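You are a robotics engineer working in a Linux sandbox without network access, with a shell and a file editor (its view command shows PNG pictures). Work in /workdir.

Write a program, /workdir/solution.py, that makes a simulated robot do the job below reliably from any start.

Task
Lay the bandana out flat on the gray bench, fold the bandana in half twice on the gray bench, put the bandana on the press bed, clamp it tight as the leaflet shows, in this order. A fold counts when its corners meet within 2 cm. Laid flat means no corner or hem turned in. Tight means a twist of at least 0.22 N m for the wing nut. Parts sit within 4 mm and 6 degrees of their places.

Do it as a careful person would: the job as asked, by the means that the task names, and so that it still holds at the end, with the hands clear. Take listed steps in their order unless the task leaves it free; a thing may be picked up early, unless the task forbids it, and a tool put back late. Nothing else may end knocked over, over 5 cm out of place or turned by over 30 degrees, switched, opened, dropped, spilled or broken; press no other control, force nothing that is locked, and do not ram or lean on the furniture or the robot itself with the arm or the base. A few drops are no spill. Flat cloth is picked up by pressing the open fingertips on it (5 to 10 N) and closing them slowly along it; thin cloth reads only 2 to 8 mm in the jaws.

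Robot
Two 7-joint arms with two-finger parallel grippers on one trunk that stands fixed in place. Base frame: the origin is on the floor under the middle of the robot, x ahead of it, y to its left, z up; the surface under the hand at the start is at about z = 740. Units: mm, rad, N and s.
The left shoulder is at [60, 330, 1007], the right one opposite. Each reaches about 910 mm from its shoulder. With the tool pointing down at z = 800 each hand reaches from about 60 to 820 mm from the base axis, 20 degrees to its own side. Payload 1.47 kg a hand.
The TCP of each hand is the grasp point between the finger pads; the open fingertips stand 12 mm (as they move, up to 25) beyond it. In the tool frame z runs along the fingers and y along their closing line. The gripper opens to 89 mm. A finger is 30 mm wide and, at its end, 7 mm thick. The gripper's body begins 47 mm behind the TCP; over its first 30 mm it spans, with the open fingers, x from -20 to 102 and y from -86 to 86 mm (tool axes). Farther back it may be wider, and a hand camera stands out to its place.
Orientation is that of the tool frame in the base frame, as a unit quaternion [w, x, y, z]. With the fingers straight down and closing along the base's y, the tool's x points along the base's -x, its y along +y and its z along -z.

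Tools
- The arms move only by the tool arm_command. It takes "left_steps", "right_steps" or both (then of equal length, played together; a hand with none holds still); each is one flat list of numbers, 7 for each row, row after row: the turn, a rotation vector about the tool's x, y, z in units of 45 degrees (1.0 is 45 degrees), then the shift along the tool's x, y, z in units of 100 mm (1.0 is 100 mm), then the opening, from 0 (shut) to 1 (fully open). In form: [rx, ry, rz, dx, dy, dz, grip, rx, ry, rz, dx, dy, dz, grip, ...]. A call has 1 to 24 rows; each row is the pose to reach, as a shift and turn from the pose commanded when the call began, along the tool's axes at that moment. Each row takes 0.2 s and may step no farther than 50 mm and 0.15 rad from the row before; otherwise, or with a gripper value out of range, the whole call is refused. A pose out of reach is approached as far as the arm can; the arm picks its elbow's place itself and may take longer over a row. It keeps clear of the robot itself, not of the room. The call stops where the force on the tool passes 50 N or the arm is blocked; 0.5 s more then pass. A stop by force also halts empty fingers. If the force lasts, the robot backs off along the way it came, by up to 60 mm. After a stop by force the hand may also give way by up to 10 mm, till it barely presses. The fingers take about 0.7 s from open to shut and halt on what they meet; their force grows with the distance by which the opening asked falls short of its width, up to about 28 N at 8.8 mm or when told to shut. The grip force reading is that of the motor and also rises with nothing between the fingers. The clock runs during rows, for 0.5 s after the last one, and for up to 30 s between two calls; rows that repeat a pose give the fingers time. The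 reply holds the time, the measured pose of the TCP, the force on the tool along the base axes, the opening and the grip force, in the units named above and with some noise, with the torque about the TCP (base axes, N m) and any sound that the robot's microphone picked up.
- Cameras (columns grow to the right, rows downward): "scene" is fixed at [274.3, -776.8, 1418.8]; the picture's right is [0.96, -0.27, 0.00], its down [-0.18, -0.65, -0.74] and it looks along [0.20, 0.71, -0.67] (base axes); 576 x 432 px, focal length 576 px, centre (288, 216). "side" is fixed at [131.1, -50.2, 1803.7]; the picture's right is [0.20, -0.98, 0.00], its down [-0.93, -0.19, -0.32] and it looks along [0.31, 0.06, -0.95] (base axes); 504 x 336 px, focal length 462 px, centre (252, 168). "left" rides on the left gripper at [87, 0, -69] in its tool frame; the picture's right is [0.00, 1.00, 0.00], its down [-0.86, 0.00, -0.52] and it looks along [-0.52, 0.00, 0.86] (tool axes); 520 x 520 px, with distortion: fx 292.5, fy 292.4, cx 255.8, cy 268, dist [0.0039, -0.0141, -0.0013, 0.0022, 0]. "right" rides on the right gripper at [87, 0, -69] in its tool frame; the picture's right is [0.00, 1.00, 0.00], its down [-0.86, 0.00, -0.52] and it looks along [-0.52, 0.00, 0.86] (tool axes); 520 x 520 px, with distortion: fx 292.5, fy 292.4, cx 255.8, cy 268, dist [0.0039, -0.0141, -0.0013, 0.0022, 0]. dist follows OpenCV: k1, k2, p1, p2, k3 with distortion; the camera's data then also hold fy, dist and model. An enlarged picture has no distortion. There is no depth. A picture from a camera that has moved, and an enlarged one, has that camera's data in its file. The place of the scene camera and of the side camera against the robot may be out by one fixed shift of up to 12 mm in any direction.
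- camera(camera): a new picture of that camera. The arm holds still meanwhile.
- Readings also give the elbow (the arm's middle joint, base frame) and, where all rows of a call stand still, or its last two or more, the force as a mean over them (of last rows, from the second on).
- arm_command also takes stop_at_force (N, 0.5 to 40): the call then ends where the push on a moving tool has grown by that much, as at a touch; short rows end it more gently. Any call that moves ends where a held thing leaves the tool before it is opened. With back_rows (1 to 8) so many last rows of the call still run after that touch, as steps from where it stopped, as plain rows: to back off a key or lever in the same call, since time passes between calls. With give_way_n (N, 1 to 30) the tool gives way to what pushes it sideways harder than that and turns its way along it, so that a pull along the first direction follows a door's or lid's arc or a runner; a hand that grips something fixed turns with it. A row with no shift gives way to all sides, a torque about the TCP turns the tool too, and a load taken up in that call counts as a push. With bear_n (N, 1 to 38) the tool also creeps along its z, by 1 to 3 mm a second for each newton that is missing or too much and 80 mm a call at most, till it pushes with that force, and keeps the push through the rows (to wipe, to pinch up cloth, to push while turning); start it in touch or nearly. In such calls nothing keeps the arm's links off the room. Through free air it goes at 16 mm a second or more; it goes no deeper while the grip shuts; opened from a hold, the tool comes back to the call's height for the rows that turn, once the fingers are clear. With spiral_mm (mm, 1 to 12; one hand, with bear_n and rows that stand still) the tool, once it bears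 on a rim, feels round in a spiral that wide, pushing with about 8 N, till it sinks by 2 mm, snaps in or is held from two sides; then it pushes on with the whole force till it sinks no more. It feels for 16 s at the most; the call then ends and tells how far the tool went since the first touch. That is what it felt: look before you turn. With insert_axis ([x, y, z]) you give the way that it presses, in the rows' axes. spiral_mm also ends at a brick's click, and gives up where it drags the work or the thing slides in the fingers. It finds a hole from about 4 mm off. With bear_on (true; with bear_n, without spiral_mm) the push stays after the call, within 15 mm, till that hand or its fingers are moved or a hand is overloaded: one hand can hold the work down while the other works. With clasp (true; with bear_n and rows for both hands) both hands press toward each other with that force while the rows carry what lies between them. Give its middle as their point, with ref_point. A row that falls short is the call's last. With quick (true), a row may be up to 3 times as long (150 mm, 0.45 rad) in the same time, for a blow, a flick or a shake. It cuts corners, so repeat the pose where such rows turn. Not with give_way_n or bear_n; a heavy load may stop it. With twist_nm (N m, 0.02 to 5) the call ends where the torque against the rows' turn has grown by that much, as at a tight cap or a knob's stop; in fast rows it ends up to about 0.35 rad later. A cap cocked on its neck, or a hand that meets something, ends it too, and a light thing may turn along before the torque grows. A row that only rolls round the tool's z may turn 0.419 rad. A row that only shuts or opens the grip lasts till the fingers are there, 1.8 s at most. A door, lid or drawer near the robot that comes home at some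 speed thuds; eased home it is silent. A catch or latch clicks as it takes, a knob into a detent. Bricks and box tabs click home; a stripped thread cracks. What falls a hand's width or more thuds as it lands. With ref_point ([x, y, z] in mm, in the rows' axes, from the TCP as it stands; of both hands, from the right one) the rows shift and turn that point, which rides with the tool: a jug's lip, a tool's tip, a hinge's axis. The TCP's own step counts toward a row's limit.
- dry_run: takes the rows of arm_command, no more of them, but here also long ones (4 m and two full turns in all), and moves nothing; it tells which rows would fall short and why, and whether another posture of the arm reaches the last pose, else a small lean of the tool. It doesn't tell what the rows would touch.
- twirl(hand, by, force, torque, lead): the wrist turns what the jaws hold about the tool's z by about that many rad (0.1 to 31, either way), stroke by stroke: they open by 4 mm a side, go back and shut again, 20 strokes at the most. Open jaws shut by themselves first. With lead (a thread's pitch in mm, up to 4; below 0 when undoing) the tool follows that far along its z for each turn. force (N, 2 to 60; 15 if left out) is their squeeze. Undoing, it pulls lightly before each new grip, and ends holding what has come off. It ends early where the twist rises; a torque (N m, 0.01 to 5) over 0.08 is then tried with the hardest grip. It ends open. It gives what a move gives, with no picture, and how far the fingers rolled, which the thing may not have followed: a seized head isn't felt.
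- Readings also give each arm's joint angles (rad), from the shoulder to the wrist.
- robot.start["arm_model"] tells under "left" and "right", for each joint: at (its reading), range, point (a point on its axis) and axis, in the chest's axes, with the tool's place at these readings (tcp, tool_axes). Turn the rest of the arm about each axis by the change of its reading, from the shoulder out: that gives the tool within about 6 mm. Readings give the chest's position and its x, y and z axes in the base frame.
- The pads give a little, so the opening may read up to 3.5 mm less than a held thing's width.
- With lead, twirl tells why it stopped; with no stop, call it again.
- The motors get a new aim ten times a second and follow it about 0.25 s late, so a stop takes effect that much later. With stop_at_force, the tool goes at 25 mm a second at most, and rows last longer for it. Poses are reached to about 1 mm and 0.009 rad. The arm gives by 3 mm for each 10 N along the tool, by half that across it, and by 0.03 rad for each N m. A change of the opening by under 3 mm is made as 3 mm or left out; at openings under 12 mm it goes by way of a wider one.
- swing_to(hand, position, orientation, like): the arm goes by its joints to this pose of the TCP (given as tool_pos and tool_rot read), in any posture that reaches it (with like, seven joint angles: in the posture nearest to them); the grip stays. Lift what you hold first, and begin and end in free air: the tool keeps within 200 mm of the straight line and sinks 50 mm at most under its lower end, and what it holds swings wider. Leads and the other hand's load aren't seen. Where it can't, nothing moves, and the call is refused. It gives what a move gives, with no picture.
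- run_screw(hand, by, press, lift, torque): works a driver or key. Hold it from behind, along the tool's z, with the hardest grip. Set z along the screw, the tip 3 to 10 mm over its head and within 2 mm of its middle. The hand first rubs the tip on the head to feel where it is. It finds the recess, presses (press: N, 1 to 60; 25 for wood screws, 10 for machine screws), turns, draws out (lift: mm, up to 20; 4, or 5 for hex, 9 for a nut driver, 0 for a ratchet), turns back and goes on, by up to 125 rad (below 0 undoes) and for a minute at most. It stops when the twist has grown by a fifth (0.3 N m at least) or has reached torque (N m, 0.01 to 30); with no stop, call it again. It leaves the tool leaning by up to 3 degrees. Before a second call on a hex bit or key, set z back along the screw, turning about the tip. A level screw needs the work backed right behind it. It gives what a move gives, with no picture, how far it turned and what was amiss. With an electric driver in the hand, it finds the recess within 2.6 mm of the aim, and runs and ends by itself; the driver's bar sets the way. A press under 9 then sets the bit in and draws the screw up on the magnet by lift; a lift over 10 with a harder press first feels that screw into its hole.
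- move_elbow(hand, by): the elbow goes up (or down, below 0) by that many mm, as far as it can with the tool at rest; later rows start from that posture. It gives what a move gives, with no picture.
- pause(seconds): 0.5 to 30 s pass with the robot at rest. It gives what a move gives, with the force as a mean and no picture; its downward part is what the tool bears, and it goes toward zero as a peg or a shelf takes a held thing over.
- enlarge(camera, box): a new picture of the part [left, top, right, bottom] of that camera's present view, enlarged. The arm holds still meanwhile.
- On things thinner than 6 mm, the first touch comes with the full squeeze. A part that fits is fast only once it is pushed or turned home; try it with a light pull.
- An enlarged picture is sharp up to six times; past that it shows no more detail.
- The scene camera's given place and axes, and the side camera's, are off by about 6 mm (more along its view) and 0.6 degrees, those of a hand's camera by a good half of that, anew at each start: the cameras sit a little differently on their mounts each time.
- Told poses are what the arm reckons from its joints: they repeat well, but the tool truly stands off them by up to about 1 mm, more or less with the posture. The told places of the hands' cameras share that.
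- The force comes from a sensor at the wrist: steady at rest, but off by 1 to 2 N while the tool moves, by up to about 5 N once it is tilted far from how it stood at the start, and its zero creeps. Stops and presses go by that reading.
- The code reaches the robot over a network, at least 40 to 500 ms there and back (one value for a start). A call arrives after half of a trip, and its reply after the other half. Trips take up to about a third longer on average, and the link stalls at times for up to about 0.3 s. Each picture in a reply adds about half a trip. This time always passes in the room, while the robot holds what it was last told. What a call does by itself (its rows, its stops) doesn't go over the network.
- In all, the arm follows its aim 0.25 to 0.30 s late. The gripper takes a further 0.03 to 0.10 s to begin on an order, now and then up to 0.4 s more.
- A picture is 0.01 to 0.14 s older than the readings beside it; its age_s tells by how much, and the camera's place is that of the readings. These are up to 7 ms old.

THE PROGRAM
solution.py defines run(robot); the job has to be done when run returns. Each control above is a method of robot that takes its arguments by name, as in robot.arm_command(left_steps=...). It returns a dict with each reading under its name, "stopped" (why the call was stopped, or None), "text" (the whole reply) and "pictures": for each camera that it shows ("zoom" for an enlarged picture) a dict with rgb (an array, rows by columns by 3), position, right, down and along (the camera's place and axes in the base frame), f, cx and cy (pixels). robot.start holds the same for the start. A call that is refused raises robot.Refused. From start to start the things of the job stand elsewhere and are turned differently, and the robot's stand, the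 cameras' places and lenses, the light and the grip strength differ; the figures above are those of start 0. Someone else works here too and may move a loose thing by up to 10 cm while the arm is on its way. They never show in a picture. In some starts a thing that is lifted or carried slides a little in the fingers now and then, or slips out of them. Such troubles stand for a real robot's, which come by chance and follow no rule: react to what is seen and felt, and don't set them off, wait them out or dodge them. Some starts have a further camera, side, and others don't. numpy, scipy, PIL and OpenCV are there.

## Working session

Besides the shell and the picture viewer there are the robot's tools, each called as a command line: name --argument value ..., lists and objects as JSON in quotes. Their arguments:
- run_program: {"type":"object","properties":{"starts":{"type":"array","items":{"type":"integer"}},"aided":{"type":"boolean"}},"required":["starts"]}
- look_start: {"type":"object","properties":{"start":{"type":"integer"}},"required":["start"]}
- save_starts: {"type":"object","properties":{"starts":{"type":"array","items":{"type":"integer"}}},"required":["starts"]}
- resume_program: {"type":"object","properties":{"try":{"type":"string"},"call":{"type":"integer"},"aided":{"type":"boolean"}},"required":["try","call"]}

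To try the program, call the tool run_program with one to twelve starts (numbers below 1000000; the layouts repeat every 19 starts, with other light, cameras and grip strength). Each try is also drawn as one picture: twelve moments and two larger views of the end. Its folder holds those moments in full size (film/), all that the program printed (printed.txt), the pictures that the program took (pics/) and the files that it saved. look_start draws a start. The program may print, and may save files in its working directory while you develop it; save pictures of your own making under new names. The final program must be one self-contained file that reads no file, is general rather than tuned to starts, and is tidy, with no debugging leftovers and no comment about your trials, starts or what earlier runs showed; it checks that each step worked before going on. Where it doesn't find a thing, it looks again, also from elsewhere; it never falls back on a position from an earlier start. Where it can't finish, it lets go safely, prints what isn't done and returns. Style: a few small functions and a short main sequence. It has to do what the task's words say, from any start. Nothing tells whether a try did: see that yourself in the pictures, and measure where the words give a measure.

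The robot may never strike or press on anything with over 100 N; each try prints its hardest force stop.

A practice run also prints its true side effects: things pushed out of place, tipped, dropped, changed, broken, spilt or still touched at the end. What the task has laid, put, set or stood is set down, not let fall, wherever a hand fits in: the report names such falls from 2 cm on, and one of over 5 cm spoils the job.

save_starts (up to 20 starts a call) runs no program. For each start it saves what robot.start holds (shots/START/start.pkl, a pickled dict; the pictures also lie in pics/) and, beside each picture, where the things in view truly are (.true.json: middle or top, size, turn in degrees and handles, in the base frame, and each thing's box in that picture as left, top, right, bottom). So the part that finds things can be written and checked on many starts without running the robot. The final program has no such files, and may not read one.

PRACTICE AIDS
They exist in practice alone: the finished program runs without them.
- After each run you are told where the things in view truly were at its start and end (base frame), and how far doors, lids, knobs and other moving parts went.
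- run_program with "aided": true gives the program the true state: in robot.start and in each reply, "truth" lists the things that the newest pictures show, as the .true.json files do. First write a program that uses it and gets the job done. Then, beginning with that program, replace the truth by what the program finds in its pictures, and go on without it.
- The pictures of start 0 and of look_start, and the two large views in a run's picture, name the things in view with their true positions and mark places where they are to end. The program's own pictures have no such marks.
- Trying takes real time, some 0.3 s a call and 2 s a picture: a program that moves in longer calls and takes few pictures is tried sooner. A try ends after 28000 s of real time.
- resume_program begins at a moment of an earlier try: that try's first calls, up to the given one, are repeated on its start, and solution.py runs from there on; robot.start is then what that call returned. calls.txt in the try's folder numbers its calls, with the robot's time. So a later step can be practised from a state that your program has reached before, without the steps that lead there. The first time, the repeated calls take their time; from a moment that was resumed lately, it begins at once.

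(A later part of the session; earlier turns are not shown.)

View /workdir/v/a.png

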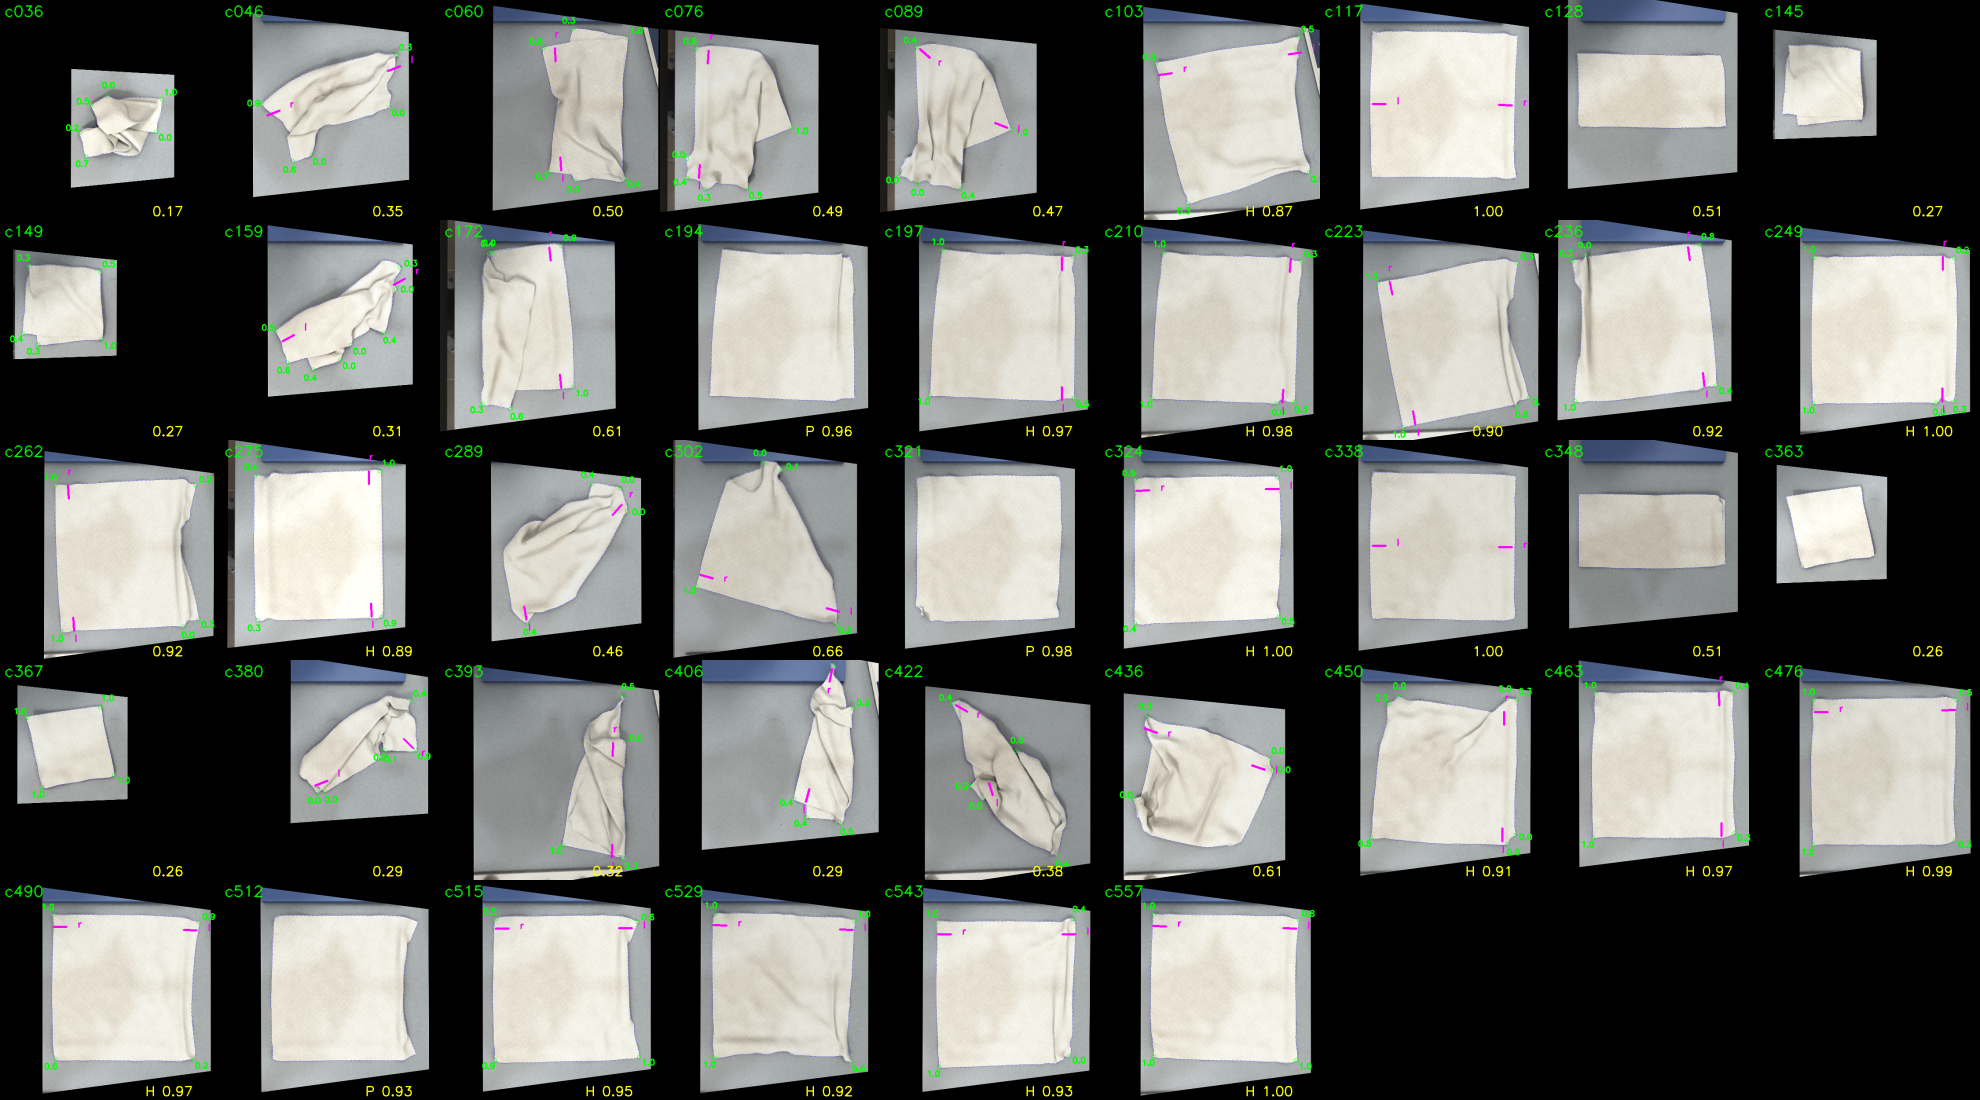

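```bash
cd /workdir && wc -l src/*.py && cat src/a_base.py && cat mk.sh patch.py e.py
```

```text
  339 src/a_base.py
  589 src/c_cloth.py
   68 src/d_see.py
  454 src/e_parts.py
   29 src/f_main.py
   79 src/z_debug.py
 1558 total
import cv2
import numpy as np
from scipy.spatial.transform import Rotation

BENCH, BED, STUD_TOP = 740.0, 756.0, 825.0
CLOTH, STUDS_APART, PITCH = 330.0, 280.0, 1.25
TIP = 25.0                      # shut fingertips beyond the TCP
WIDE = 89.0
ROUNDS = 40                     # how often the cloth may be taken up to get it flat
HANDS = ('left', 'right')
SIDE = {'left': 1, 'right': -1}
LENS = np.array([87.0, 0.0, -69.0 - TIP])


class Trouble(Exception):
    """A step did not work out."""


class Missing(Exception):
    """The job cannot go on."""


def persist(step, *args, tries=3):
    """Runs a step, and again after a trouble."""
    for _ in range(tries):
        try:
            return step(*args)
        except Trouble as trouble:
            print('Setback:', trouble)
            log('TROUBLE', trouble)
            reason = trouble
    raise Missing(reason)


# ---------------------------------------------------------------- geometry

def norm(v):
    return float(np.linalg.norm(v))


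def unit(v):
    return np.asarray(v, float) / max(norm(v), 1e-9)


def heading(v):
    return float(np.degrees(np.arctan2(v[1], v[0])))


def way(deg):
    return np.array([np.cos(np.radians(deg)), np.sin(np.radians(deg))])


def nearest(angle, ref, period=180):
    return ref + (angle - ref + period / 2) % period - period / 2


def pose(xy, z, yaw, grip, tilt=0.0, roll=0.0):
    """Place of the shut fingertips. Yaw 0 has the camera toward the robot, tilt below 0 raises it."""
    return np.array([xy[0], xy[1], z, yaw, tilt, roll, grip], float)


def axes(p):
    return Rotation.from_euler('ZYX', [p[3], -p[4], p[5]], degrees=True).as_matrix() @ np.diag([-1.0, 1.0, -1.0])


def but(p, dz=0.0, **values):
    p = np.array(p, float)
    for name, value in values.items():
        p[{'xy': slice(0, 2), 'xyz': slice(0, 3), 'z': 2, 'yaw': 3, 'tilt': 4, 'roll': 5, 'grip': 6}[name]] = value
    p[2] += dz
    return p


def view_pose(xy, height, yaw, grip=WIDE, tilt=-13.0):
    """The pose whose camera stands that high over a point of the bench."""
    p = pose(xy, BENCH + height, yaw, grip, tilt)
    p[:3] -= axes(p) @ LENS
    return p


def rise(opening):
    """How far open fingertips stand back from shut ones."""
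    return float(np.interp(opening, [0, 24, 44, 60, 76, 89], [0, 0.5, 2.5, 5, 9, 13]))


# ---------------------------------------------------------------- the arms

class Chain:
    """Kinematics of one arm."""

    def __init__(self, model, chest):
        self.at, self.range = np.array(model['at']), np.array(model['range'])
        self.points, self.tcp = np.array(model['point']) + chest, np.array(model['tcp']) + chest
        self.axes = np.array([unit(a) for a in model['axis']])
        self.tool = Rotation.from_matrix(np.array(model['tool_axes']).T).as_matrix()
        self.tcp, self.shoulder = self.tcp + TIP * self.tool[:, 2], self.points[0]

    def forward(self, q):
        rot, shift, points, axs = np.eye(3), np.zeros(3), [], []
        for axis, point, angle in zip(self.axes, self.points, q - self.at):
            points.append(rot @ point + shift)
            axs.append(rot @ axis)
            step = cv2.Rodrigues(axis * angle)[0]
            shift, rot = shift + rot @ (point - step @ point), rot @ step
        return rot @ self.tcp + shift, rot @ self.tool, np.array(points), np.array(axs)

    def posture(self, p):
        """Joint angles with the elbow up for a pose, or None."""
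        goal, weight = axes(p), np.array([1, 1, 0.05, 1, 1, 1, 1])
        q = np.array([np.radians(heading(p[:3] - 250 * goal[:, 2] - self.points[0])) * self.axes[0][2], 0.3, 0, 2, 0, 0.85, 0])
        _, rot, _, axs = self.forward(q)
        q[6] = cv2.Rodrigues(goal @ rot.T)[0].ravel() @ axs[6]
        for _ in range(30):
            pos, rot, points, axs = self.forward(q)
            error = np.r_[(p[:3] - pos) / 300, cv2.Rodrigues(goal @ rot.T)[0].ravel()]
            if norm(error) < 2e-3:
                return q
            jac = np.vstack([np.cross(axs, pos - points).T / 300, axs.T]) * weight
            dq = weight * (jac.T @ np.linalg.solve(jac @ jac.T + 1e-3 * np.eye(6), error))
            q = q + dq * min(1, 0.5 / abs(dq).max())
            q[6] = nearest(q[6], 0, 2 * np.pi)
            q[:6] = np.clip(q[:6], self.range[:6, 0] + 0.05, self.range[:6, 1] - 0.05)
        return None

    def stretch(self, p):
        """Distance from the shoulder to the wrist."""
        along = axes(p)[:, 2]
        arm = p[:3] - (247 + TIP) * along - self.shoulder
        return norm(arm - 76 * unit(arm - (arm @ along) * along))

    def leaning(self, p):
        """The pose, leant just enough to come within reach."""
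        out = heading(p[:3] - self.shoulder) - p[3]
        sign = 1 if self.stretch(p) > 400 else -1
        for lean in range(0, 48, 2):
            leant = p + sign * lean * np.r_[0, 0, 0, 0, way(out), 0]
            if 158 < self.stretch(leant) < 632:
                break
        return leant

    def body(self, p):
        """Balls that cover the arm and the hand, as middles and radii."""
        q = self.posture(p)
        if q is None:
            raise Trouble('a pose is out of reach')
        points, rot = self.forward(q)[2], axes(p)
        links = [(points[3], points[4], 55), (points[4], points[6], 50), (points[6], p[:3] - 110 * rot[:, 2], 55),
                 (p[:3] - 110 * rot[:, 2], p[:3] - 20 * rot[:, 2], 35), (p[:3] - 130 * rot[:, 2], p[:3] + rot @ (LENS + [10, 0, -10]), 30)]
        return np.array([np.r_[a + (b - a) * k, radius] for a, b, radius in links for k in np.linspace(0, 1, 6)])


class Arms:
    """Moves the hands through poses and keeps their readings."""

    def __init__(self, robot):
        self.robot = robot
        chest = np.array(robot.start['chest position'])
        self.chain = {h: Chain(robot.start['arm_model'][h], chest) for h in HANDS}
        self.at = {h: pose((0, 0), 0, 180 * SIDE[h], WIDE) for h in HANDS}
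        self.rot, self.width, self.force, self.torque = {}, {}, {}, {}
        self.lens_shift = {h: np.zeros(3) for h in HANDS}
        self.take(robot.start)

    def take(self, reply):
        """Notes a reply. Rows count from the pose commanded, so a reading close to it corrects it only in part."""
        for h in HANDS:
            w, x, y, z = reply[h + '_tool_rot']
            rot = Rotation.from_quat([x, y, z, w]).as_matrix()
            yaw, pitch, roll = Rotation.from_matrix(rot @ np.diag([-1.0, 1.0, -1.0])).as_euler('ZYX', degrees=True)
            told = but(self.at[h], xyz=reply[h + '_tool_pos'] + TIP * rot[:, 2], yaw=nearest(yaw, self.at[h][3], 360), tilt=-pitch, roll=roll)
            close = abs(told - self.at[h]).max() < 1.6 and not reply.get('stopped')
            self.at[h] = but(told + 0.7 * close * (self.at[h] - told), z=told[2])
            self.rot[h], self.width[h] = axes(self.at[h]), reply[h + '_width']
            self.force[h], self.torque[h] = np.array(reply[h + '_wrist_force']), np.array(reply[h + '_torque'])
        self.reply = reply
        return reply

    def row(self, h, p):
        turn = Rotation.from_matrix(self.rot[h].T @ axes(p)).as_rotvec() / (np.pi / 4)
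        shift = self.rot[h].T @ (p[:3] - TIP * axes(p)[:, 2] - self.at[h][:3]) + [0, 0, TIP]
        return [*map(float, turn), *map(float, shift / 100), float(np.clip(p[6] / WIDE, 0, 1))]

    def divided(self, legs, step, turn):
        """Straight legs, each a dict of poses by hand, cut into rows."""
        now, rows = {h: self.at[h] for leg in legs for h in leg}, []
        for leg in legs:
            goal = {**now, **leg}
            count = int(np.ceil(max(1, *(max(norm((goal[h] - p)[:3]) / step, abs(goal[h] - p)[3:6].sum() / turn) for h, p in now.items()))))
            rows += [{h: but(p + (goal[h] - p) * i / count, grip=goal[h][6]) for h, p in now.items()} for i in range(1, count + 1)]
            now = goal
        return rows

    def play(self, rows, **options):
        """Runs rows; tells whether they all ran."""
        rows = self.divided(rows, *np.array([45.5, 8.0]) * (3 if 'quick' in options else 1))
        while rows:
            count = next((i for i, row in enumerate(rows[:24]) if any(abs(p[3] - self.at[h][3]) > 165 for h, p in row.items())), 24)
            part, rows = rows[:count], rows[count:]
            steps = {h + '_steps': [v for row in part for v in self.row(h, row[h])] for h in part[0]}
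            reply = self.robot.arm_command(**steps, **options)
            for h, p in part[-1].items():
                self.at[h] = p.copy()
            self.take(reply)
            if reply['stopped']:
                return False
            if 'bear_n' not in options and any(norm(self.at[h][:3] - p[:3]) > 25 or abs(self.at[h][3] - p[3]) > 12 for h, p in part[-1].items()):
                raise Trouble('a hand fell short of its goal')
        return True

    def travel(self, *legs, step=38.0, turn=6.5, **options):
        """Moves along straight legs, leaning the hands where they would not reach."""
        return self.play([{h: self.chain[h].leaning(p) for h, p in row.items()} for row in self.divided(legs, step, turn)], **options)

    def go(self, h, *poses, **options):
        return self.travel(*({h: p} for p in poses), **options)

    def touch(self, h, depth, force=3.0, step=2.0):
        """Goes down till the hand, or what it holds, meets something; tells whether it did."""
        return not self.go(h, but(self.at[h], dz=-depth), step=step, stop_at_force=force)

    def grip(self, h, *openings):
        self.play([{h: but(self.at[h], grip=opening)} for opening in openings])

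    def twist(self, h, stages, **options):
        """Runs stages of (degrees clockwise about the hand's own axis, degrees a row, sinking, opening); tells whether they all ran."""
        rows, angle, depth = [], 0.0, 0.0
        for degrees, step, sinking, opening in stages:
            count, depth = int(np.ceil(abs(degrees) / step)) or 1, depth + sinking
            rows += [[0, 0, (angle + degrees * k / count) / 45, 0, 0, depth / 100, opening / WIDE] for k in range(1, count + 1)]
            angle += degrees
        self.at[h] = but(self.at[h], yaw=self.at[h][3] - (min(r[2] for r in rows) + max(r[2] for r in rows)) * 22.5, grip=stages[-1][3])
        return not self.take(self.robot.arm_command(**{h + '_steps': [float(v) for row in rows for v in row]}, **options))['stopped']

    def swing(self, h, p):
        """Goes by the joints to a pose, in the posture with the elbow up."""
        x, y, z, w = map(float, Rotation.from_matrix(axes(p)).as_quat())
        like = self.chain[h].posture(p)
        if like is None:
            raise Trouble('a pose is out of reach')
        try:
            reply = self.robot.swing_to(hand=h, position=list(map(float, p[:3] - TIP * axes(p)[:, 2])), orientation=[w, x, y, z], like=list(map(float, like)))
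        except self.robot.Refused:
            return self.go(h, but(p, grip=self.at[h][6]))
        self.at[h] = but(p, grip=self.at[h][6])
        return not self.take(reply)['stopped']

    def straighten(self):
        """Rows let the elbows wander; this brings them back up where a hand stands high."""
        for h in HANDS:
            if self.at[h][2] > (890 if self.chain[h].stretch(self.at[h]) < 500 else 950) and abs(self.reply[h + '_joint angles'][2]) > 0.6:
                self.swing(h, self.at[h])

    def gap(self, poses):
        """Clearance between the two arms in these poses."""
        a, b = (self.chain[h].body(self.chain[h].leaning(poses.get(h, self.at[h]))) for h in HANDS)
        return (np.linalg.norm(a[:, None, :3] - b[None, :, :3], axis=2) - a[:, None, 3] - b[None, :, 3]).min()

    def yaw_range(self, h, xy):
        middle = heading(np.asarray(xy)[:2] - self.chain[h].points[0][:2]) + 180 * SIDE[h]
        return middle - 160, middle + 160

    def picture(self, h, box=(0, 0, 520, 520)):
        picture = Picture(self.robot.enlarge(camera=h, box=[int(v) for v in box])['pictures']['zoom'])
        picture.place += self.rot[h] @ self.lens_shift[h]
        return picture

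    def close_up(self, h, points, margin=6):
        """An enlarged picture that takes in these points."""
        seen = (np.asarray(points) - self.at[h][:3]) @ self.rot[h] - LENS
        pixels = 292 * np.c_[seen[:, 1], seen @ [-0.856, 0, -0.517]] / (seen @ [-0.517, 0, 0.856])[:, None] + [256, 268]
        half = np.clip(np.ptp(pixels, axis=0).max() / 2 + margin, 44, 260)
        middle = np.clip((pixels.min(0) + pixels.max(0)) / 2, half, 520 - half)
        return self.picture(h, np.r_[middle - half, middle + half])


# ---------------------------------------------------------------- pictures

class Picture:
    """A picture with its camera's place."""

    def __init__(self, data):
        self.rgb, self.place = data['rgb'], np.array(data['position'], float)
        self.rot = np.array([data['right'], data['down'], data['along']], float)
        self.lens = np.array([[data['f'], 0, data['cx'] - 0.5], [0, data['f'], data['cy'] - 0.5], [0, 0, 1]])

    def pixel(self, points):
        seen = (np.asarray(points) - self.place) @ (self.lens @ self.rot).T
        return seen[..., :2] / seen[..., 2:]

    def ray(self, pixel):
        return unit(np.linalg.solve(self.lens @ self.rot, [pixel[0], pixel[1], 1.0]))

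    def on_level(self, pixel, z):
        ray = self.ray(pixel)
        return (self.place + ray * (z - self.place[2]) / ray[2])[:2]


class Plan:
    """A picture redrawn to scale on a level plane; columns run along x, rows along y."""

    def __init__(self, picture, middle, half, z=BENCH, scale=1.0):
        self.picture, self.z, self.scale = picture, z, scale
        self.origin = np.asarray(middle, float)[:2] - half
        size = np.int32(np.ones(2) * half * 2 * scale)
        warp = picture.lens @ picture.rot @ np.c_[np.eye(3)[:, :2] / scale, np.r_[self.origin, z] - picture.place]
        flags = cv2.INTER_CUBIC | cv2.WARP_INVERSE_MAP
        self.rgb = cv2.warpPerspective(picture.rgb, warp, tuple(size), flags=flags).astype(np.float32)
        self.seen = cv2.warpPerspective(np.ones(picture.rgb.shape[:2], np.uint8), warp, tuple(size), flags=cv2.WARP_INVERSE_MAP) > 0
        smooth = cv2.GaussianBlur(self.rgb, (0, 0), 1.0) + 3
        self.warmth, self.light = np.log(smooth[..., 0] / smooth[..., 2]), smooth.mean(axis=2)
        self.grid = self.xy(np.stack(np.meshgrid(np.arange(size[0]), np.arange(size[1])), axis=-1))

    def xy(self, pixels):
        return np.asarray(pixels, float) / self.scale + self.origin

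    def index(self, xy):
        cols, rows = np.int32(np.round((np.asarray(xy)[..., :2] - self.origin) * self.scale)).T
        return np.clip(rows, 0, self.seen.shape[0] - 1), np.clip(cols, 0, self.seen.shape[1] - 1)

    def outlines(self, mask):
        found = cv2.findContours(mask.astype(np.uint8), cv2.RETR_EXTERNAL, cv2.CHAIN_APPROX_NONE)[0]
        return sorted((self.xy(c[:, 0]) for c in found), key=area, reverse=True)

    def fill(self, outline):
        return cv2.fillPoly(np.zeros(self.seen.shape, np.uint8), [np.int32(np.round((outline - self.origin) * self.scale))], 1) > 0


def area(outline):
    return cv2.contourArea(np.float32(outline))


def morph(mask, kind, size):
    return cv2.morphologyEx(mask.astype(np.uint8), kind, cv2.getStructuringElement(cv2.MORPH_ELLIPSE, (size, size))) > 0


def box_of(outline):
    """Middle, length, width and heading of the smallest box round an outline."""
    middle, (a, b), angle = cv2.minAreaRect(np.float32(outline))
    return np.array(middle), max(a, b), min(a, b), angle if a >= b else angle + 90
cd /workdir; cat src/*.py ${1:-e.py} > solution.py; python3 -m py_compile solution.py && date
def patch(p):
    class P:
        s=open(p).read()
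        def rep(self,a,b):
            assert self.s.count(a)==1,(a,self.s.count(a)); self.s=self.s.replace(a,b)
        def between(self,a,b,new):
            i=self.s.index(a); j=self.s.index(b,i) if b else len(self.s); self.s=self.s[:i]+new+self.s[j:]
        def save(self): open(p,'w').write(self.s)
    return P()
CAP = 7200
def job(robot):
    real_run(robot); log('ENDED')
```

```bash
cd /workdir && cat src/e_parts.py
```

```text
# ---------------------------------------------------------------- handling the parts

# Width between the jaws, height of the face that is looked at, and how high the fingertips grip over what the part lies on.
PARTS = {'collar': (22, 6, 0), 'plate': (14, 14, 1), 'puck': (38, 18, 2), 'bar': (28, 16, 3), 'washer': (24, 2, -5.5), 'nut': (16, 8, 0.5)}
LONG = ('plate', 'bar')
POSTS = {'collar': 6, 'washer': 8}          # how high the parts board holds them
CORNER = 14.6                               # from the middle of a fingertip to its corner
# Where to look, from the middle of the press: the parts board and all round it, the free bench, and the press.
TILES = [(x, y) for x in (-130, 50, 230) for y in (570, 730, 890)] + [(x, y) for x in (-120, 70) for y in (400, 230, 60, -110)]
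WIDE_TILES = [(0, 820), (0, 650), (0, 480), (0, 280), (0, 0)]


def square(xy, z, half):
    return [[xy[0] + a * half, xy[1] + b * half, z] for a in (-1, 1) for b in (-1, 1)]


def likely(plan, kind):
    """Where a plan has the colour of a kind of part."""
    if kind == 'collar':
        return cv2.blur(plan.light, (25, 25)) < 0.75 * cv2.blur(plan.light, (81, 81))
    if kind in ('washer', 'nut'):
        return plan.seen
    wood = plan.warmth > np.median(plan.warmth[plan.seen]) + 0.15
    return morph(morph(wood, cv2.MORPH_CLOSE, int(25 * plan.scale) | 1), cv2.MORPH_ERODE, int((50 if kind == 'plate' else 8) * plan.scale) | 1)


class Shop:
    """Finds the press's parts and moves them: the left hand fetches them to a spot between the arms, the right one mounts them."""

    def __init__(self, arms, press):
        self.arms, self.press = arms, press
        self.spot = np.array([min(press[0] - 30, 470), press[1] + 260])
        self.studs, self.mounted, self.posts = [], [], []
        self.busy, self.under, self.top = None, 0.0, BED

    def rest(self, h):
        return pose(self.press + [-40, 195 + 455 * SIDE[h]], 900, 135 * SIDE[h] + 45, 40)

    def hop(self, h, goal, clear=820.0):
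        """Goes up, across on the robot's side of the leaflet, and down, while the other hand makes room."""
        arms, other = self.arms, HANDS[h == 'left']
        legs = self.route(h, goal, clear)
        if self.busy != h:
            away = self.route(other, self.rest(other), 880)
            legs = away[:-2] + [{**leg, **away[-1]} for leg in legs]
        self.busy = h
        if not arms.travel(*legs, turn=7):
            raise Trouble('a hand was stopped on its way')
        arms.straighten()

    def route(self, h, goal, clear):
        now, lane = self.arms.at[h], self.press[0] - 10
        z = max(now[2], goal[2], clear)
        legs = [but(now, z=z), but(goal, z=z), goal]
        if abs(now[1] - goal[1]) > 120 or abs(now[3] - goal[3]) > 30 and max(now[0], goal[0]) > lane + 160:
            legs[1:1] = [but(p, xy=[min(p[0], lane), p[1]]) for p in legs[:2]]
        return [{h: p} for p, before in zip(legs, [now + 2] + legs) if norm(p - before) > 1 or p is goal]

    def facing(self, h, xy, z):
        """The yaw from which a hand looks at a place."""
        yaws = (180, 270) if h == 'left' else (-90, -180)
        return min(yaws, key=lambda y: abs(self.arms.chain[h].leaning(pose(xy + 110 * way(y), z, y, 0))[4:6]).sum())

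    def closer(self, h, kind, xy, z, yaw=None):
        """Fits a part's outline from straight above; None if it is not there."""
        winged = kind in ('nut', 'wings')
        for _ in range(3):
            turn = self.facing(h, xy, z + 66) if yaw is None else yaw
            self.hop(h, pose(xy + 87 * way(turn), z + 66, turn, 40), 845 if xy[1] < self.press[1] + 120 else 0)
            plan = Plan(self.arms.close_up(h, square(xy, z, 32), 0), xy, 38, z, 3 if winged else 6)
            match = Match(plan, kind, sizes=(0.955, 1.005) if winged else (0.96, 1.0, 1.04))
            match.plan, match.z = plan, z
            log('CLOSER', h, kind, '%.2f' % match.score, match.xy, 'off %.1f' % norm(match.xy - xy), match.angle, [s is match.shape for s in SHAPES[kind]].index(True), match.size)
            if match.score < (0.36 if winged else 0.55) or kind == 'nut' and match.is_post(plan):
                return None
            if norm(match.xy - xy) < (11 if winged else 7) or yaw is not None:
                return match
            xy = match.xy

    def calibrate(self, h, kind, xy, z):
        """Looks at a round thing from opposite sides, which shows how the camera sits on the hand; returns its place."""
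        for _ in range(3):
            views = [self.closer(h, kind, xy, z, yaw * SIDE[h]) for yaw in ((90, 270) if h == 'left' else (270, 90))]
            if all(views) and norm(views[0].xy - views[1].xy) < 24:
                xy = (views[0].xy + views[1].xy) / 2
                self.arms.lens_shift[h] += self.arms.rot[h].T @ np.r_[xy - views[1].xy, 0]
                log('CALIBRATED', h, xy, self.arms.lens_shift[h])
                return xy
        raise Trouble('a camera could not be checked')

    def calibrate_left(self):
        collar = self.search('collar', self.press + [-85, 685])[1]
        self.calibrate('left', 'collar', collar.xy, collar.z)

    def examine(self, h, kind, xy, angle=0.0, floor=BENCH):
        """A close look at a part that lies about here; a long part is placed by its two holes."""
        z = floor + PARTS[kind][1]
        if kind not in LONG:
            return self.closer(h, kind, xy, z)
        ends = []
        for s in (-1, 1):
            ends.append(self.closer(h, 'hole', xy + s * STUDS_APART / 2 * way(angle), z))
            if not ends[-1]:
                return None
        if abs(norm(ends[1].xy - ends[0].xy) - STUDS_APART) < 5:
            ends[0].xy, ends[0].angle = (ends[0].xy + ends[1].xy) / 2, heading(ends[1].xy - ends[0].xy)
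            return ends[0]

    def scan(self, h, kind, xy):
        """Looks for a part round a place."""
        long, rel = kind in LONG, xy - self.press
        floor = BENCH + ((4 if kind == 'nut' else 12) if rel[1] > 480 else 0 if rel[1] > 120 else 16)
        z, half = floor + PARTS[kind][1], 280 if long else 125
        self.hop(h, view_pose(xy, 430, 270 * SIDE[h], 40) if long else view_pose(xy, 330, self.facing(h, xy, 960), 40))
        plan = Plan(self.arms.close_up(h, square(xy, z, half - 5), 0), xy, half, z, 0.4 if long else 1.6)
        x, y = np.moveaxis(plan.grid - self.press, 2, 0)
        allowed = likely(plan, kind) & (x > -212) & ((x < 185) | (y > 480) | (y < 0))
        for place in self.mounted * (not long):
            allowed &= np.linalg.norm(plan.grid - place, axis=2) > 22
        for _ in range(5 if kind == 'nut' else 3):
            match = Match(plan, kind, allowed)
            log('TILE', kind, rel, '%.2f' % match.score, match.xy, match.angle)
            if match.score < (0.3 if kind == 'nut' else 0.36):
                return None
            detail = plan if long else Plan(self.arms.close_up(h, square(match.xy, z, 30), 0), match.xy, 34, z, 3)
            check = match if long else Match(detail, kind)
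            log('CHECK', '%.2f' % check.score)
            if check.score > 0.38 and not check.is_post(detail) if kind == 'nut' else check.score > 0.48:
                return self.examine(h, kind, match.xy, match.angle, floor)
            allowed &= np.linalg.norm(plan.grid - match.xy, axis=2) > 15

    def search(self, kind, hint):
        """Looks for a part where it is expected and then ever farther off; returns the hand that found it, and the part."""
        tiles = sorted(self.press + (WIDE_TILES if kind in LONG else TILES), key=lambda xy: norm(xy - hint))
        for xy in [np.clip(hint, self.press + [-130, -110], self.press + [230 if hint[1] > self.press[1] + 560 else 70, 890]), *tiles, *tiles[:4]]:
            h = HANDS[int(xy[1] < self.press[1] + 200)]
            part = self.scan(h, kind, xy)
            if part:
                return h, part
        raise Missing('no %s is to be seen' % kind)

    def free_grip(self, h, kind, part, tried):
        """The place and yaw at which the open fingers find the most room beside a part."""
        arms, width = self.arms, 44 if kind == 'nut' else PARTS[kind][0]
        if kind in LONG:
            return pose(part.xy, part.z, nearest(part.angle, 180 * SIDE[h]), width + 14)
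        plan, (low, high), options = part.plan, arms.yaw_range(h, part.xy), []
        clutter = abs(np.log(plan.light / np.median(plan.light[plan.seen]))) * 0.7 + abs(plan.warmth - np.median(plan.warmth[plan.seen]))
        finger = np.array([[a, s * (width / 2 + b)] for a in np.linspace(-16, 16, 9) for b in (2, 7, 13) for s in (-1, 1)])
        usual = 270 if part.xy[0] > self.press[0] + 130 and kind == 'nut' else 180
        for yaw in (y * SIDE[h] for y in range(90, 315, 15) if low < y * SIDE[h] < high):
            p = pose(part.xy, part.z, yaw, width + 12)
            index = plan.index(part.xy + finger @ [way(yaw), way(yaw + 90)])
            cost = 20 * np.maximum(clutter[index] * plan.seen[index] - 0.3, 0).mean() + abs(arms.chain[h].leaning(p)[5]) / 3
            options.append((cost + abs(abs(yaw) - usual) / 150 + sum(abs(nearest(yaw, y) - y) < 40 for y in tried), p))
        return min(options, key=lambda o: o[0])[1]

    def pick(self, h, kind, grip, height=20.0, post=0.0):
        """Feels for what the part lies on, grips it and lifts it."""
        arms, (width, _, over) = self.arms, PARTS[kind]
        grip = arms.chain[h].leaning(grip)
        upright, aslant = way(abs(grip[4]))
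        self.hop(h, but(grip, dz=height), grip[2] + 45)
        arms.touch(h, height + 35, step=2.5)
        floor = arms.at[h][2] - CORNER * aslant + rise(grip[6]) * upright - 1
        post *= floor > BENCH + 5
        p = but(grip, z=floor + max(post + over, 0) + CORNER * aslant + 0.7 - rise(width) * upright)
        arms.play([{h: but(p, grip=w)} for w in (grip[6], grip[6], grip[6] - 5, grip[6] - 10, 0, 0)])
        log('PICK', h, kind, 'floor %.1f' % floor, arms.at[h], arms.width[h], arms.force[h])
        self.check_hold(h, kind)
        self.under = arms.at[h][2] + 0.1 * arms.force[h][2] - floor - post + PARTS[kind][1] * (kind == 'plate')
        if post:
            self.posts.append(np.r_[grip[:2] - CORNER * axes(grip)[:2, 0] * (aslant > 0), floor + post])
        arms.go(h, but(arms.at[h], dz=10), but(arms.at[h], dz=16 if kind == 'nut' else 36), step=13)
        self.check_hold(h, kind)
        if kind == 'nut' and arms.force[h][2] < -2.2:
            self.mounted.append(grip[:2])
            self.let_off(h, 18)
            raise Trouble('what was gripped is too heavy for a nut')

    def check_hold(self, h, kind):
        width = self.arms.width[h]
        if not (9 < width < 44 or abs(width - 3.2) < 0.7 if kind == 'nut' else abs(width - PARTS[kind][0]) < 3):
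            raise Trouble('the %s is not in the hand' % kind)

    def let_off(self, h, depth=0.0):
        """Lowers whatever the hand holds till it stands, and lets go."""
        arms = self.arms
        if depth and arms.width[h] > 1:
            arms.touch(h, depth, step=2.5)
        width, p = arms.width[h], arms.at[h]
        arms.play([{h: but(p, grip=width + more, dz=dz)} for more, dz in ((4, 0), (12, 0), (12, 0), (12, 10), (12, 40))])

    def carry(self, h, place, yaw):
        """Takes what the hand holds to a place, low but clear of the studs or the parts board, and sets it down."""
        (low, high), y = self.arms.yaw_range(h, place), self.arms.at[h][1] - self.press[1]
        clear = STUD_TOP + 30 if y < 120 else BENCH + 30 if y > 470 else BENCH
        self.hop(h, pose(place, BENCH + self.under + 12, np.clip(yaw, low + 10, high - 10), 0), clear + self.under)
        self.let_off(h, 30)

    def stand_up(self, nut, yaw):
        """Takes a lying nut by its wing tips and tips the hand till the nut stands."""
        arms, upright = self.arms, pose(self.spot, BENCH + 60, 70, 0)
        self.pick('left', 'nut', pose(nut.xy + 9 * way(nut.angle), nut.z, yaw, 50), 5)
        arms.go('left', but(arms.at['left'], z=upright[2]), upright, but(upright, tilt=-72), but(upright, tilt=-72, z=BENCH + 32), turn=7)
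        self.let_off('left', 22)
        arms.go('left', but(upright, dz=30, grip=arms.at['left'][6]), turn=7)

    def bring(self, kind, hint, place, tried):
        """Finds a part and sets it down at a place on the free bench, a nut standing."""
        h, part = self.search(kind, hint)
        grip = self.free_grip(h, kind, part, tried)
        tried.append(grip[3])
        self.pick(h, kind, grip, post=POSTS.get(kind, 0) * (len(tried) == 1))
        self.carry(h, place, 180 * SIDE[h] if kind in LONG else grip[3] + (nearest(-70 - part.angle, 0, 360) if kind == 'nut' else 0))
        nut = kind == 'nut' and self.examine('left', kind, place)
        if nut and nut.shape is not STANDING:
            low, high = self.arms.yaw_range('left', nut.xy)
            yaw = nearest(nut.angle + 180, (low + high) / 2, 360)
            if low < yaw < high:
                self.stand_up(nut, yaw)

    def recover(self, kind):
        """Sets down what a hand may still hold; returns where that hand is."""
        arms, h = self.arms, self.busy
        try:
            self.check_hold(h, kind)
            if arms.at[h][6] > 0:
                raise Trouble('the hand is open')
            self.carry(h, self.spot if arms.at[h][1] < self.press[1] + 120 else arms.at[h][:2], arms.at[h][3])
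        except Trouble:
            self.let_off(h)
        return arms.at[h][:2].copy()

    def find_studs(self):
        """Looks at both studs anew, as the press shifts easily."""
        for anew in (False, True):
            views = [self.closer('right', 'stud', xy, STUD_TOP) for xy in (persist(find_press, self.arms) if anew else self.studs)]
            if all(views) and abs(norm(views[0].xy - views[1].xy) - STUDS_APART) < 2:
                self.studs = [view.xy for view in views]
            if any(views):
                break
        log('STUDS', self.studs)

    def goal(self, end):
        return np.mean(self.studs, axis=0) if end is None else self.studs[end]

    def sits(self, kind, end, seat):
        """Whether a part is in its place on the press: rings are looked at, the rest is felt and pressed home."""
        if end is not None:
            ring = self.closer('right', kind, self.goal(end), seat + PARTS[kind][1])
            return bool(ring) and norm(ring.xy - self.goal(end)) < 3
        top = seat + PARTS[kind][1] * (2 if kind == 'plate' else 1)
        self.hop('right', pose(self.goal(end) + [15 * (kind == 'puck'), 0], top + 25, -90, 0), 860)
        self.arms.touch('right', 32, 10)
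        log('FELT', kind, top, self.arms.at['right'][2])
        self.top = self.arms.at['right'][2]
        return -5 < self.top - top < (9 if kind == 'plate' else 3.5)

    def fit(self, kind, hint, end=None, seat=None, place=None, there=False):
        """Has a part brought and, given a seat, mounts it on a stud or between them; after a miss or a slip it starts over."""
        place, hint, tried, upset = self.spot if place is None else place, self.press + hint, [], False
        for _ in range(16):
            try:
                if upset:
                    hint, upset = self.recover(kind), False
                    there = norm(hint - place) < 25
                    if seat and hint[1] < self.press[1] + 120 and self.sits(kind, end, seat):
                        break
                if kind == 'washer':
                    reach_over(self, hint, end, seat, tried)
                else:
                    if not there:
                        self.bring(kind, hint, place, tried)
                    if not seat:
                        return
                    there, hint = False, place
                    part = self.examine('right', kind, place, floor=BENCH + 3 * (kind == 'nut'))
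                    if not part or kind == 'nut' and part.shape is not STANDING:
                        continue
                    (start_nut if kind == 'nut' else slip_on)(self, kind, part, end, seat)
                if kind == 'nut' or self.sits(kind, end, seat):
                    break
                log('NOT SITTING')
                self.find_studs()
                hint = self.goal(end)
            except Trouble as trouble:
                log('RECOVER', trouble, self.busy, self.arms.at[self.busy], self.arms.width[self.busy])
                upset = True
        else:
            raise Missing('the %s could not be mounted' % kind)
        self.mounted.append(self.goal(end))
        if kind != 'nut':
            self.find_studs()



# ---------------------------------------------------------------- building the press

PECKS = [np.zeros(2)] * 2 + [radius * way(angle + 45 * radius) for radius in (1, 2) for angle in (0, 180, 90, 270)]


def lower_on(shop, h, kind, aim, top, seat):
    """Lowers the held part over its pins, pecking round for the hole, and lets go."""
    arms = shop.arms
    for k, offset in enumerate(PECKS):
        shop.hop(h, but(aim, xy=aim[:2] + offset, z=top + shop.under + 3, yaw=aim[3] + 0.25 * (k % 3 - 1) * (k > 1)), 0 if k else STUD_TOP + shop.under + 8)
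        torque = arms.torque[h]
        stuck = arms.touch(h, 9, 4 if kind == 'washer' else 6, 1.5) or norm((arms.torque[h] - torque)[:2]) > 0.08 and kind in LONG
        log('PECK', kind, k, stuck, arms.at[h][:2] - aim[:2], '%.1f' % (arms.at[h][2] - shop.under - top), arms.force[h], (arms.torque[h] - torque).round(2).tolist(), arms.width[h])
        shop.check_hold(h, kind)
        if stuck and (kind in LONG or arms.at[h][2] - shop.under > top - 4):
            continue
        if kind != 'washer':
            if not arms.touch(h, max(arms.at[h][2] - shop.under - seat - 4, 0.5), 6, 4.0):
                arms.touch(h, 9, 8, 1.5)
            log('SEAT', kind, '%.1f %.1f' % (seat, arms.at[h][2] - shop.under), arms.force[h], arms.torque[h], arms.width[h])
            shop.check_hold(h, kind)
        if kind == 'washer' or arms.at[h][2] - shop.under < seat + 10:
            return shop.let_off(h)
    raise Trouble('the %s does not go on' % kind)


def slip_on(shop, kind, part, end, seat):
    """The right hand picks a part up and mounts it; the plate's peg is gripped lengthwise, so that the plate cannot see-saw."""
    across = 90 * (kind == 'plate')
    yaw = heading(shop.studs[1] - shop.studs[0]) - 180 + across if end is None else -90
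    shop.pick('right', kind, pose(part.xy, part.z, nearest(part.angle + across, yaw) if kind in LONG else yaw, PARTS[kind][0] + 10), 18 if across else 3)
    lower_on(shop, 'right', kind, pose(shop.goal(end), 0, yaw, 0), seat + 14 if kind == 'puck' else STUD_TOP, seat)


def slanted(arms, xy, z, grip):
    """The pose in which the left hand points far out from its shoulder and has the low corners of its fingers at this place."""
    p = pose(xy, z, heading(xy - arms.chain['left'].shoulder[:2]) + 180, grip, -48)
    return but(p, xyz=p[:3] + CORNER * axes(p)[:, 0])


def lift_washer(shop, h, part, tried):
    """A washer that lies flat bears only the lightest squeeze; it is taken back to a post, or nearer to one."""
    arms, grip = shop.arms, shop.free_grip(h, 'washer', part, tried[-2:])
    opening, post = (23.4, 22.7)[len(tried) % 2], shop.posts[-1] if h == 'left' and shop.posts else np.r_[shop.spot, BENCH]
    tried.append(grip[3])
    shop.hop(h, but(grip, dz=8, grip=29), grip[2] + 45)
    arms.touch(h, 45, step=2)
    arms.play([{h: but(arms.at[h], grip=w)} for w in 4 * [29] + 3 * [opening]], bear_n=5)
    arms.go(h, but(arms.at[h], dz=8), step=4)
    log('SOFT', h, opening, arms.width[h], arms.reply[h + '_finger_force'])
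    if arms.width[h] > opening + 0.2:
        shop.hop(h, pose(post, post[2] + 8, grip[3], opening), max(arms.at[h][2] + 18, 775))
        arms.go(h, but(arms.at[h], z=post[2] + 0.5), step=2)
    arms.grip(h, 29, 29)


def reach_over(shop, hint, end, seat, tried):
    """Washers are too thin to be handed on, so the left hand takes one from its post to the stud, aiming by eye."""
    arms, stud = shop.arms, shop.goal(end)
    h, part = shop.search('washer', hint)
    post = next((p[2] - BENCH - 8 for p in shop.posts if norm(p[:2] - part.xy) < 4), 0 if tried else POSTS['washer'])
    if h == 'right' or not post:
        lift_washer(shop, h, part, tried)
        raise Trouble('the washer was not on a post')
    tried.append(180)
    arms.go('left', but(arms.at['left'], z=840))
    arms.swing('left', slanted(arms, part.xy, 820, 34))
    shop.pick('left', 'washer', slanted(arms, part.xy, part.z, 34), 5, post)
    held = stud - 24 * unit(stud - arms.chain['left'].shoulder[:2])
    for xy, z in ((shop.press + [0, 260], 860), (held, 860)):
        arms.swing('left', slanted(arms, xy, z, 0))
        shop.check_hold('left', 'washer')
    arms.go('left', but(arms.at['left'], z=STUD_TOP + shop.under + 10))
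    z = arms.at['left'][2] - shop.under + 2
    picture = arms.close_up('left', square(held, z, 18) + square(stud, STUD_TOP, 10), 0)
    ring, pin = Match(Plan(picture, held, 20, z, 6), 'washer', sizes=(0.96, 1, 1.04)), Match(Plan(picture, stud, 12, STUD_TOP, 6), 'stud', sizes=(0.96, 1.04))
    log('AIM', '%.2f %.2f' % (ring.score, pin.score), ring.xy - held, pin.xy - stud, ring.size, arms.at['left'])
    shift = pin.xy - ring.xy if min(ring.score, pin.score) > 0.4 else stud - held
    lower_on(shop, 'left', 'washer', but(arms.at['left'], xy=arms.at['left'][:2] + shift), STUD_TOP, seat)
    arms.go('left', but(arms.at['left'], z=880))
    arms.swing('left', slanted(arms, shop.press + [0, 260], 880, 40))
    arms.swing('left', shop.rest('left'))


def turn_nut(arms, strokes, torque, step, sinking):
    """Turns the nut between the open fingers by half turns; tells whether its twist reached the torque."""
    turn, back = [(0, 1, 0, 22), (0, 1, 0, 0), (180, step, 0, 0)], [(0, 1, sinking, 22), (0, 1, 0, 48), (-180, 23, 0, 48)]
    for k in range(strokes):
        if not (arms.twist('right', turn + back, twist_nm=torque) if step > 20 else arms.twist('right', turn, twist_nm=torque) and arms.twist('right', back)):
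            log('STOPPED', k, arms.at['right'], arms.force['right'], arms.torque['right'].round(3).tolist(), arms.width['right'], arms.reply['stopped'])
            break
    else:
        k = None
    arms.play([{'right': but(arms.at['right'], grip=w, dz=dz)} for w, dz in ((max(22, arms.at['right'][6]), 0), (48, 0), (48, 0), (48, 35))])
    return k is not None


def start_nut(shop, kind, nut, end, seat):
    """Picks a standing nut up, starts it on a stud and runs it down to just over its seat."""
    arms = shop.arms
    shop.pick('right', kind, pose(nut.xy, nut.z, nearest(nut.angle + 90, -110), 28), 12)
    shop.hop('right', pose(shop.goal(end), STUD_TOP + shop.under + 3, -40, 0), STUD_TOP + shop.under + 10)
    arms.touch('right', 12, 3, 1.0)
    log('NUT touch', arms.at['right'], shop.under, arms.force['right'])
    arms.twist('right', [(0, 1, 0, 0)] * 4 + [(250, 15, 0, 0)], bear_n=4, twist_nm=0.15)
    log('NUT first', arms.at['right'], arms.force['right'], arms.torque['right'], arms.reply['stopped'])
    shop.check_hold('right', kind)
    if arms.at['right'][2] - shop.under > STUD_TOP - 4:
        raise Trouble('the nut does not go on')
    arms.twist('right', [(0, 1, -1, 22), (0, 1, 0, 48), (-180, 23, 0, 48)])
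    turn_nut(arms, int((STUD_TOP - 8 - seat) / PITCH * 2), 0.12, 23, PITCH / 2)


def tighten(shop, end, seat, torque):
    """Looks how a nut's wings stand, and turns it on till it resists with a torque."""
    nut = shop.closer('right', 'wings', shop.goal(end), seat + 12)
    if not nut or norm(nut.xy - shop.goal(end)) > 6:
        raise Trouble('a nut is not on its stud')
    grip = pose((nut.xy + shop.goal(end)) / 2, seat + 2.5, nearest(nut.angle + 90, -110), 48)
    shop.hop('right', grip, 860)
    if not turn_nut(shop.arms, 14, torque, 9, 0):
        raise Trouble('a nut does not get tight')


def set_up(arms):
    """Finds the press and its studs, and checks how the cameras sit on the hands."""
    for h in HANDS:
        arms.swing(h, pose((420, 300 * SIDE[h]), 1050, 180 * SIDE[h], WIDE))
    studs = persist(find_press, arms)
    shop = Shop(arms, np.mean(studs, axis=0))
    shop.studs = [persist(shop.calibrate, 'right', 'stud', xy, STUD_TOP) for xy in studs]
    persist(shop.calibrate_left)
    arms.go('left', but(arms.at['left'], z=900))
    shop.busy = None
    return shop


def build_press(shop):
    """Collars, plate, puck, bar, washers and nuts, in the leaflet's order; the nuts are tightened in turn."""
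    press = shop.press
    shop.find_studs()
    shop.fit('plate', [0, 615])
    for end in (0, 1):
        shop.fit('collar', [0, 685], end, BED, press + [-130, 180])
    shop.fit('plate', [0, 260], None, BED + 7, there=True)
    shop.fit('puck', [-125, 555], None, shop.top - 14)
    shop.fit('bar', [0, 750], None, shop.top + 0.5)
    for end in (0, 1):
        shop.fit('washer', [115, 555], end, shop.top)
    shop.sits('bar', None, shop.top - 16)
    seat = shop.top + 2
    for end, hint in enumerate(([-130, 650], [230, 650])):
        shop.fit('nut', hint, end, seat)
    for end, torque in ((1, 0.1), (0, 0.3), (1, 0.3), (0, 0.3)):
        persist(tighten, shop, end, seat, torque)
```

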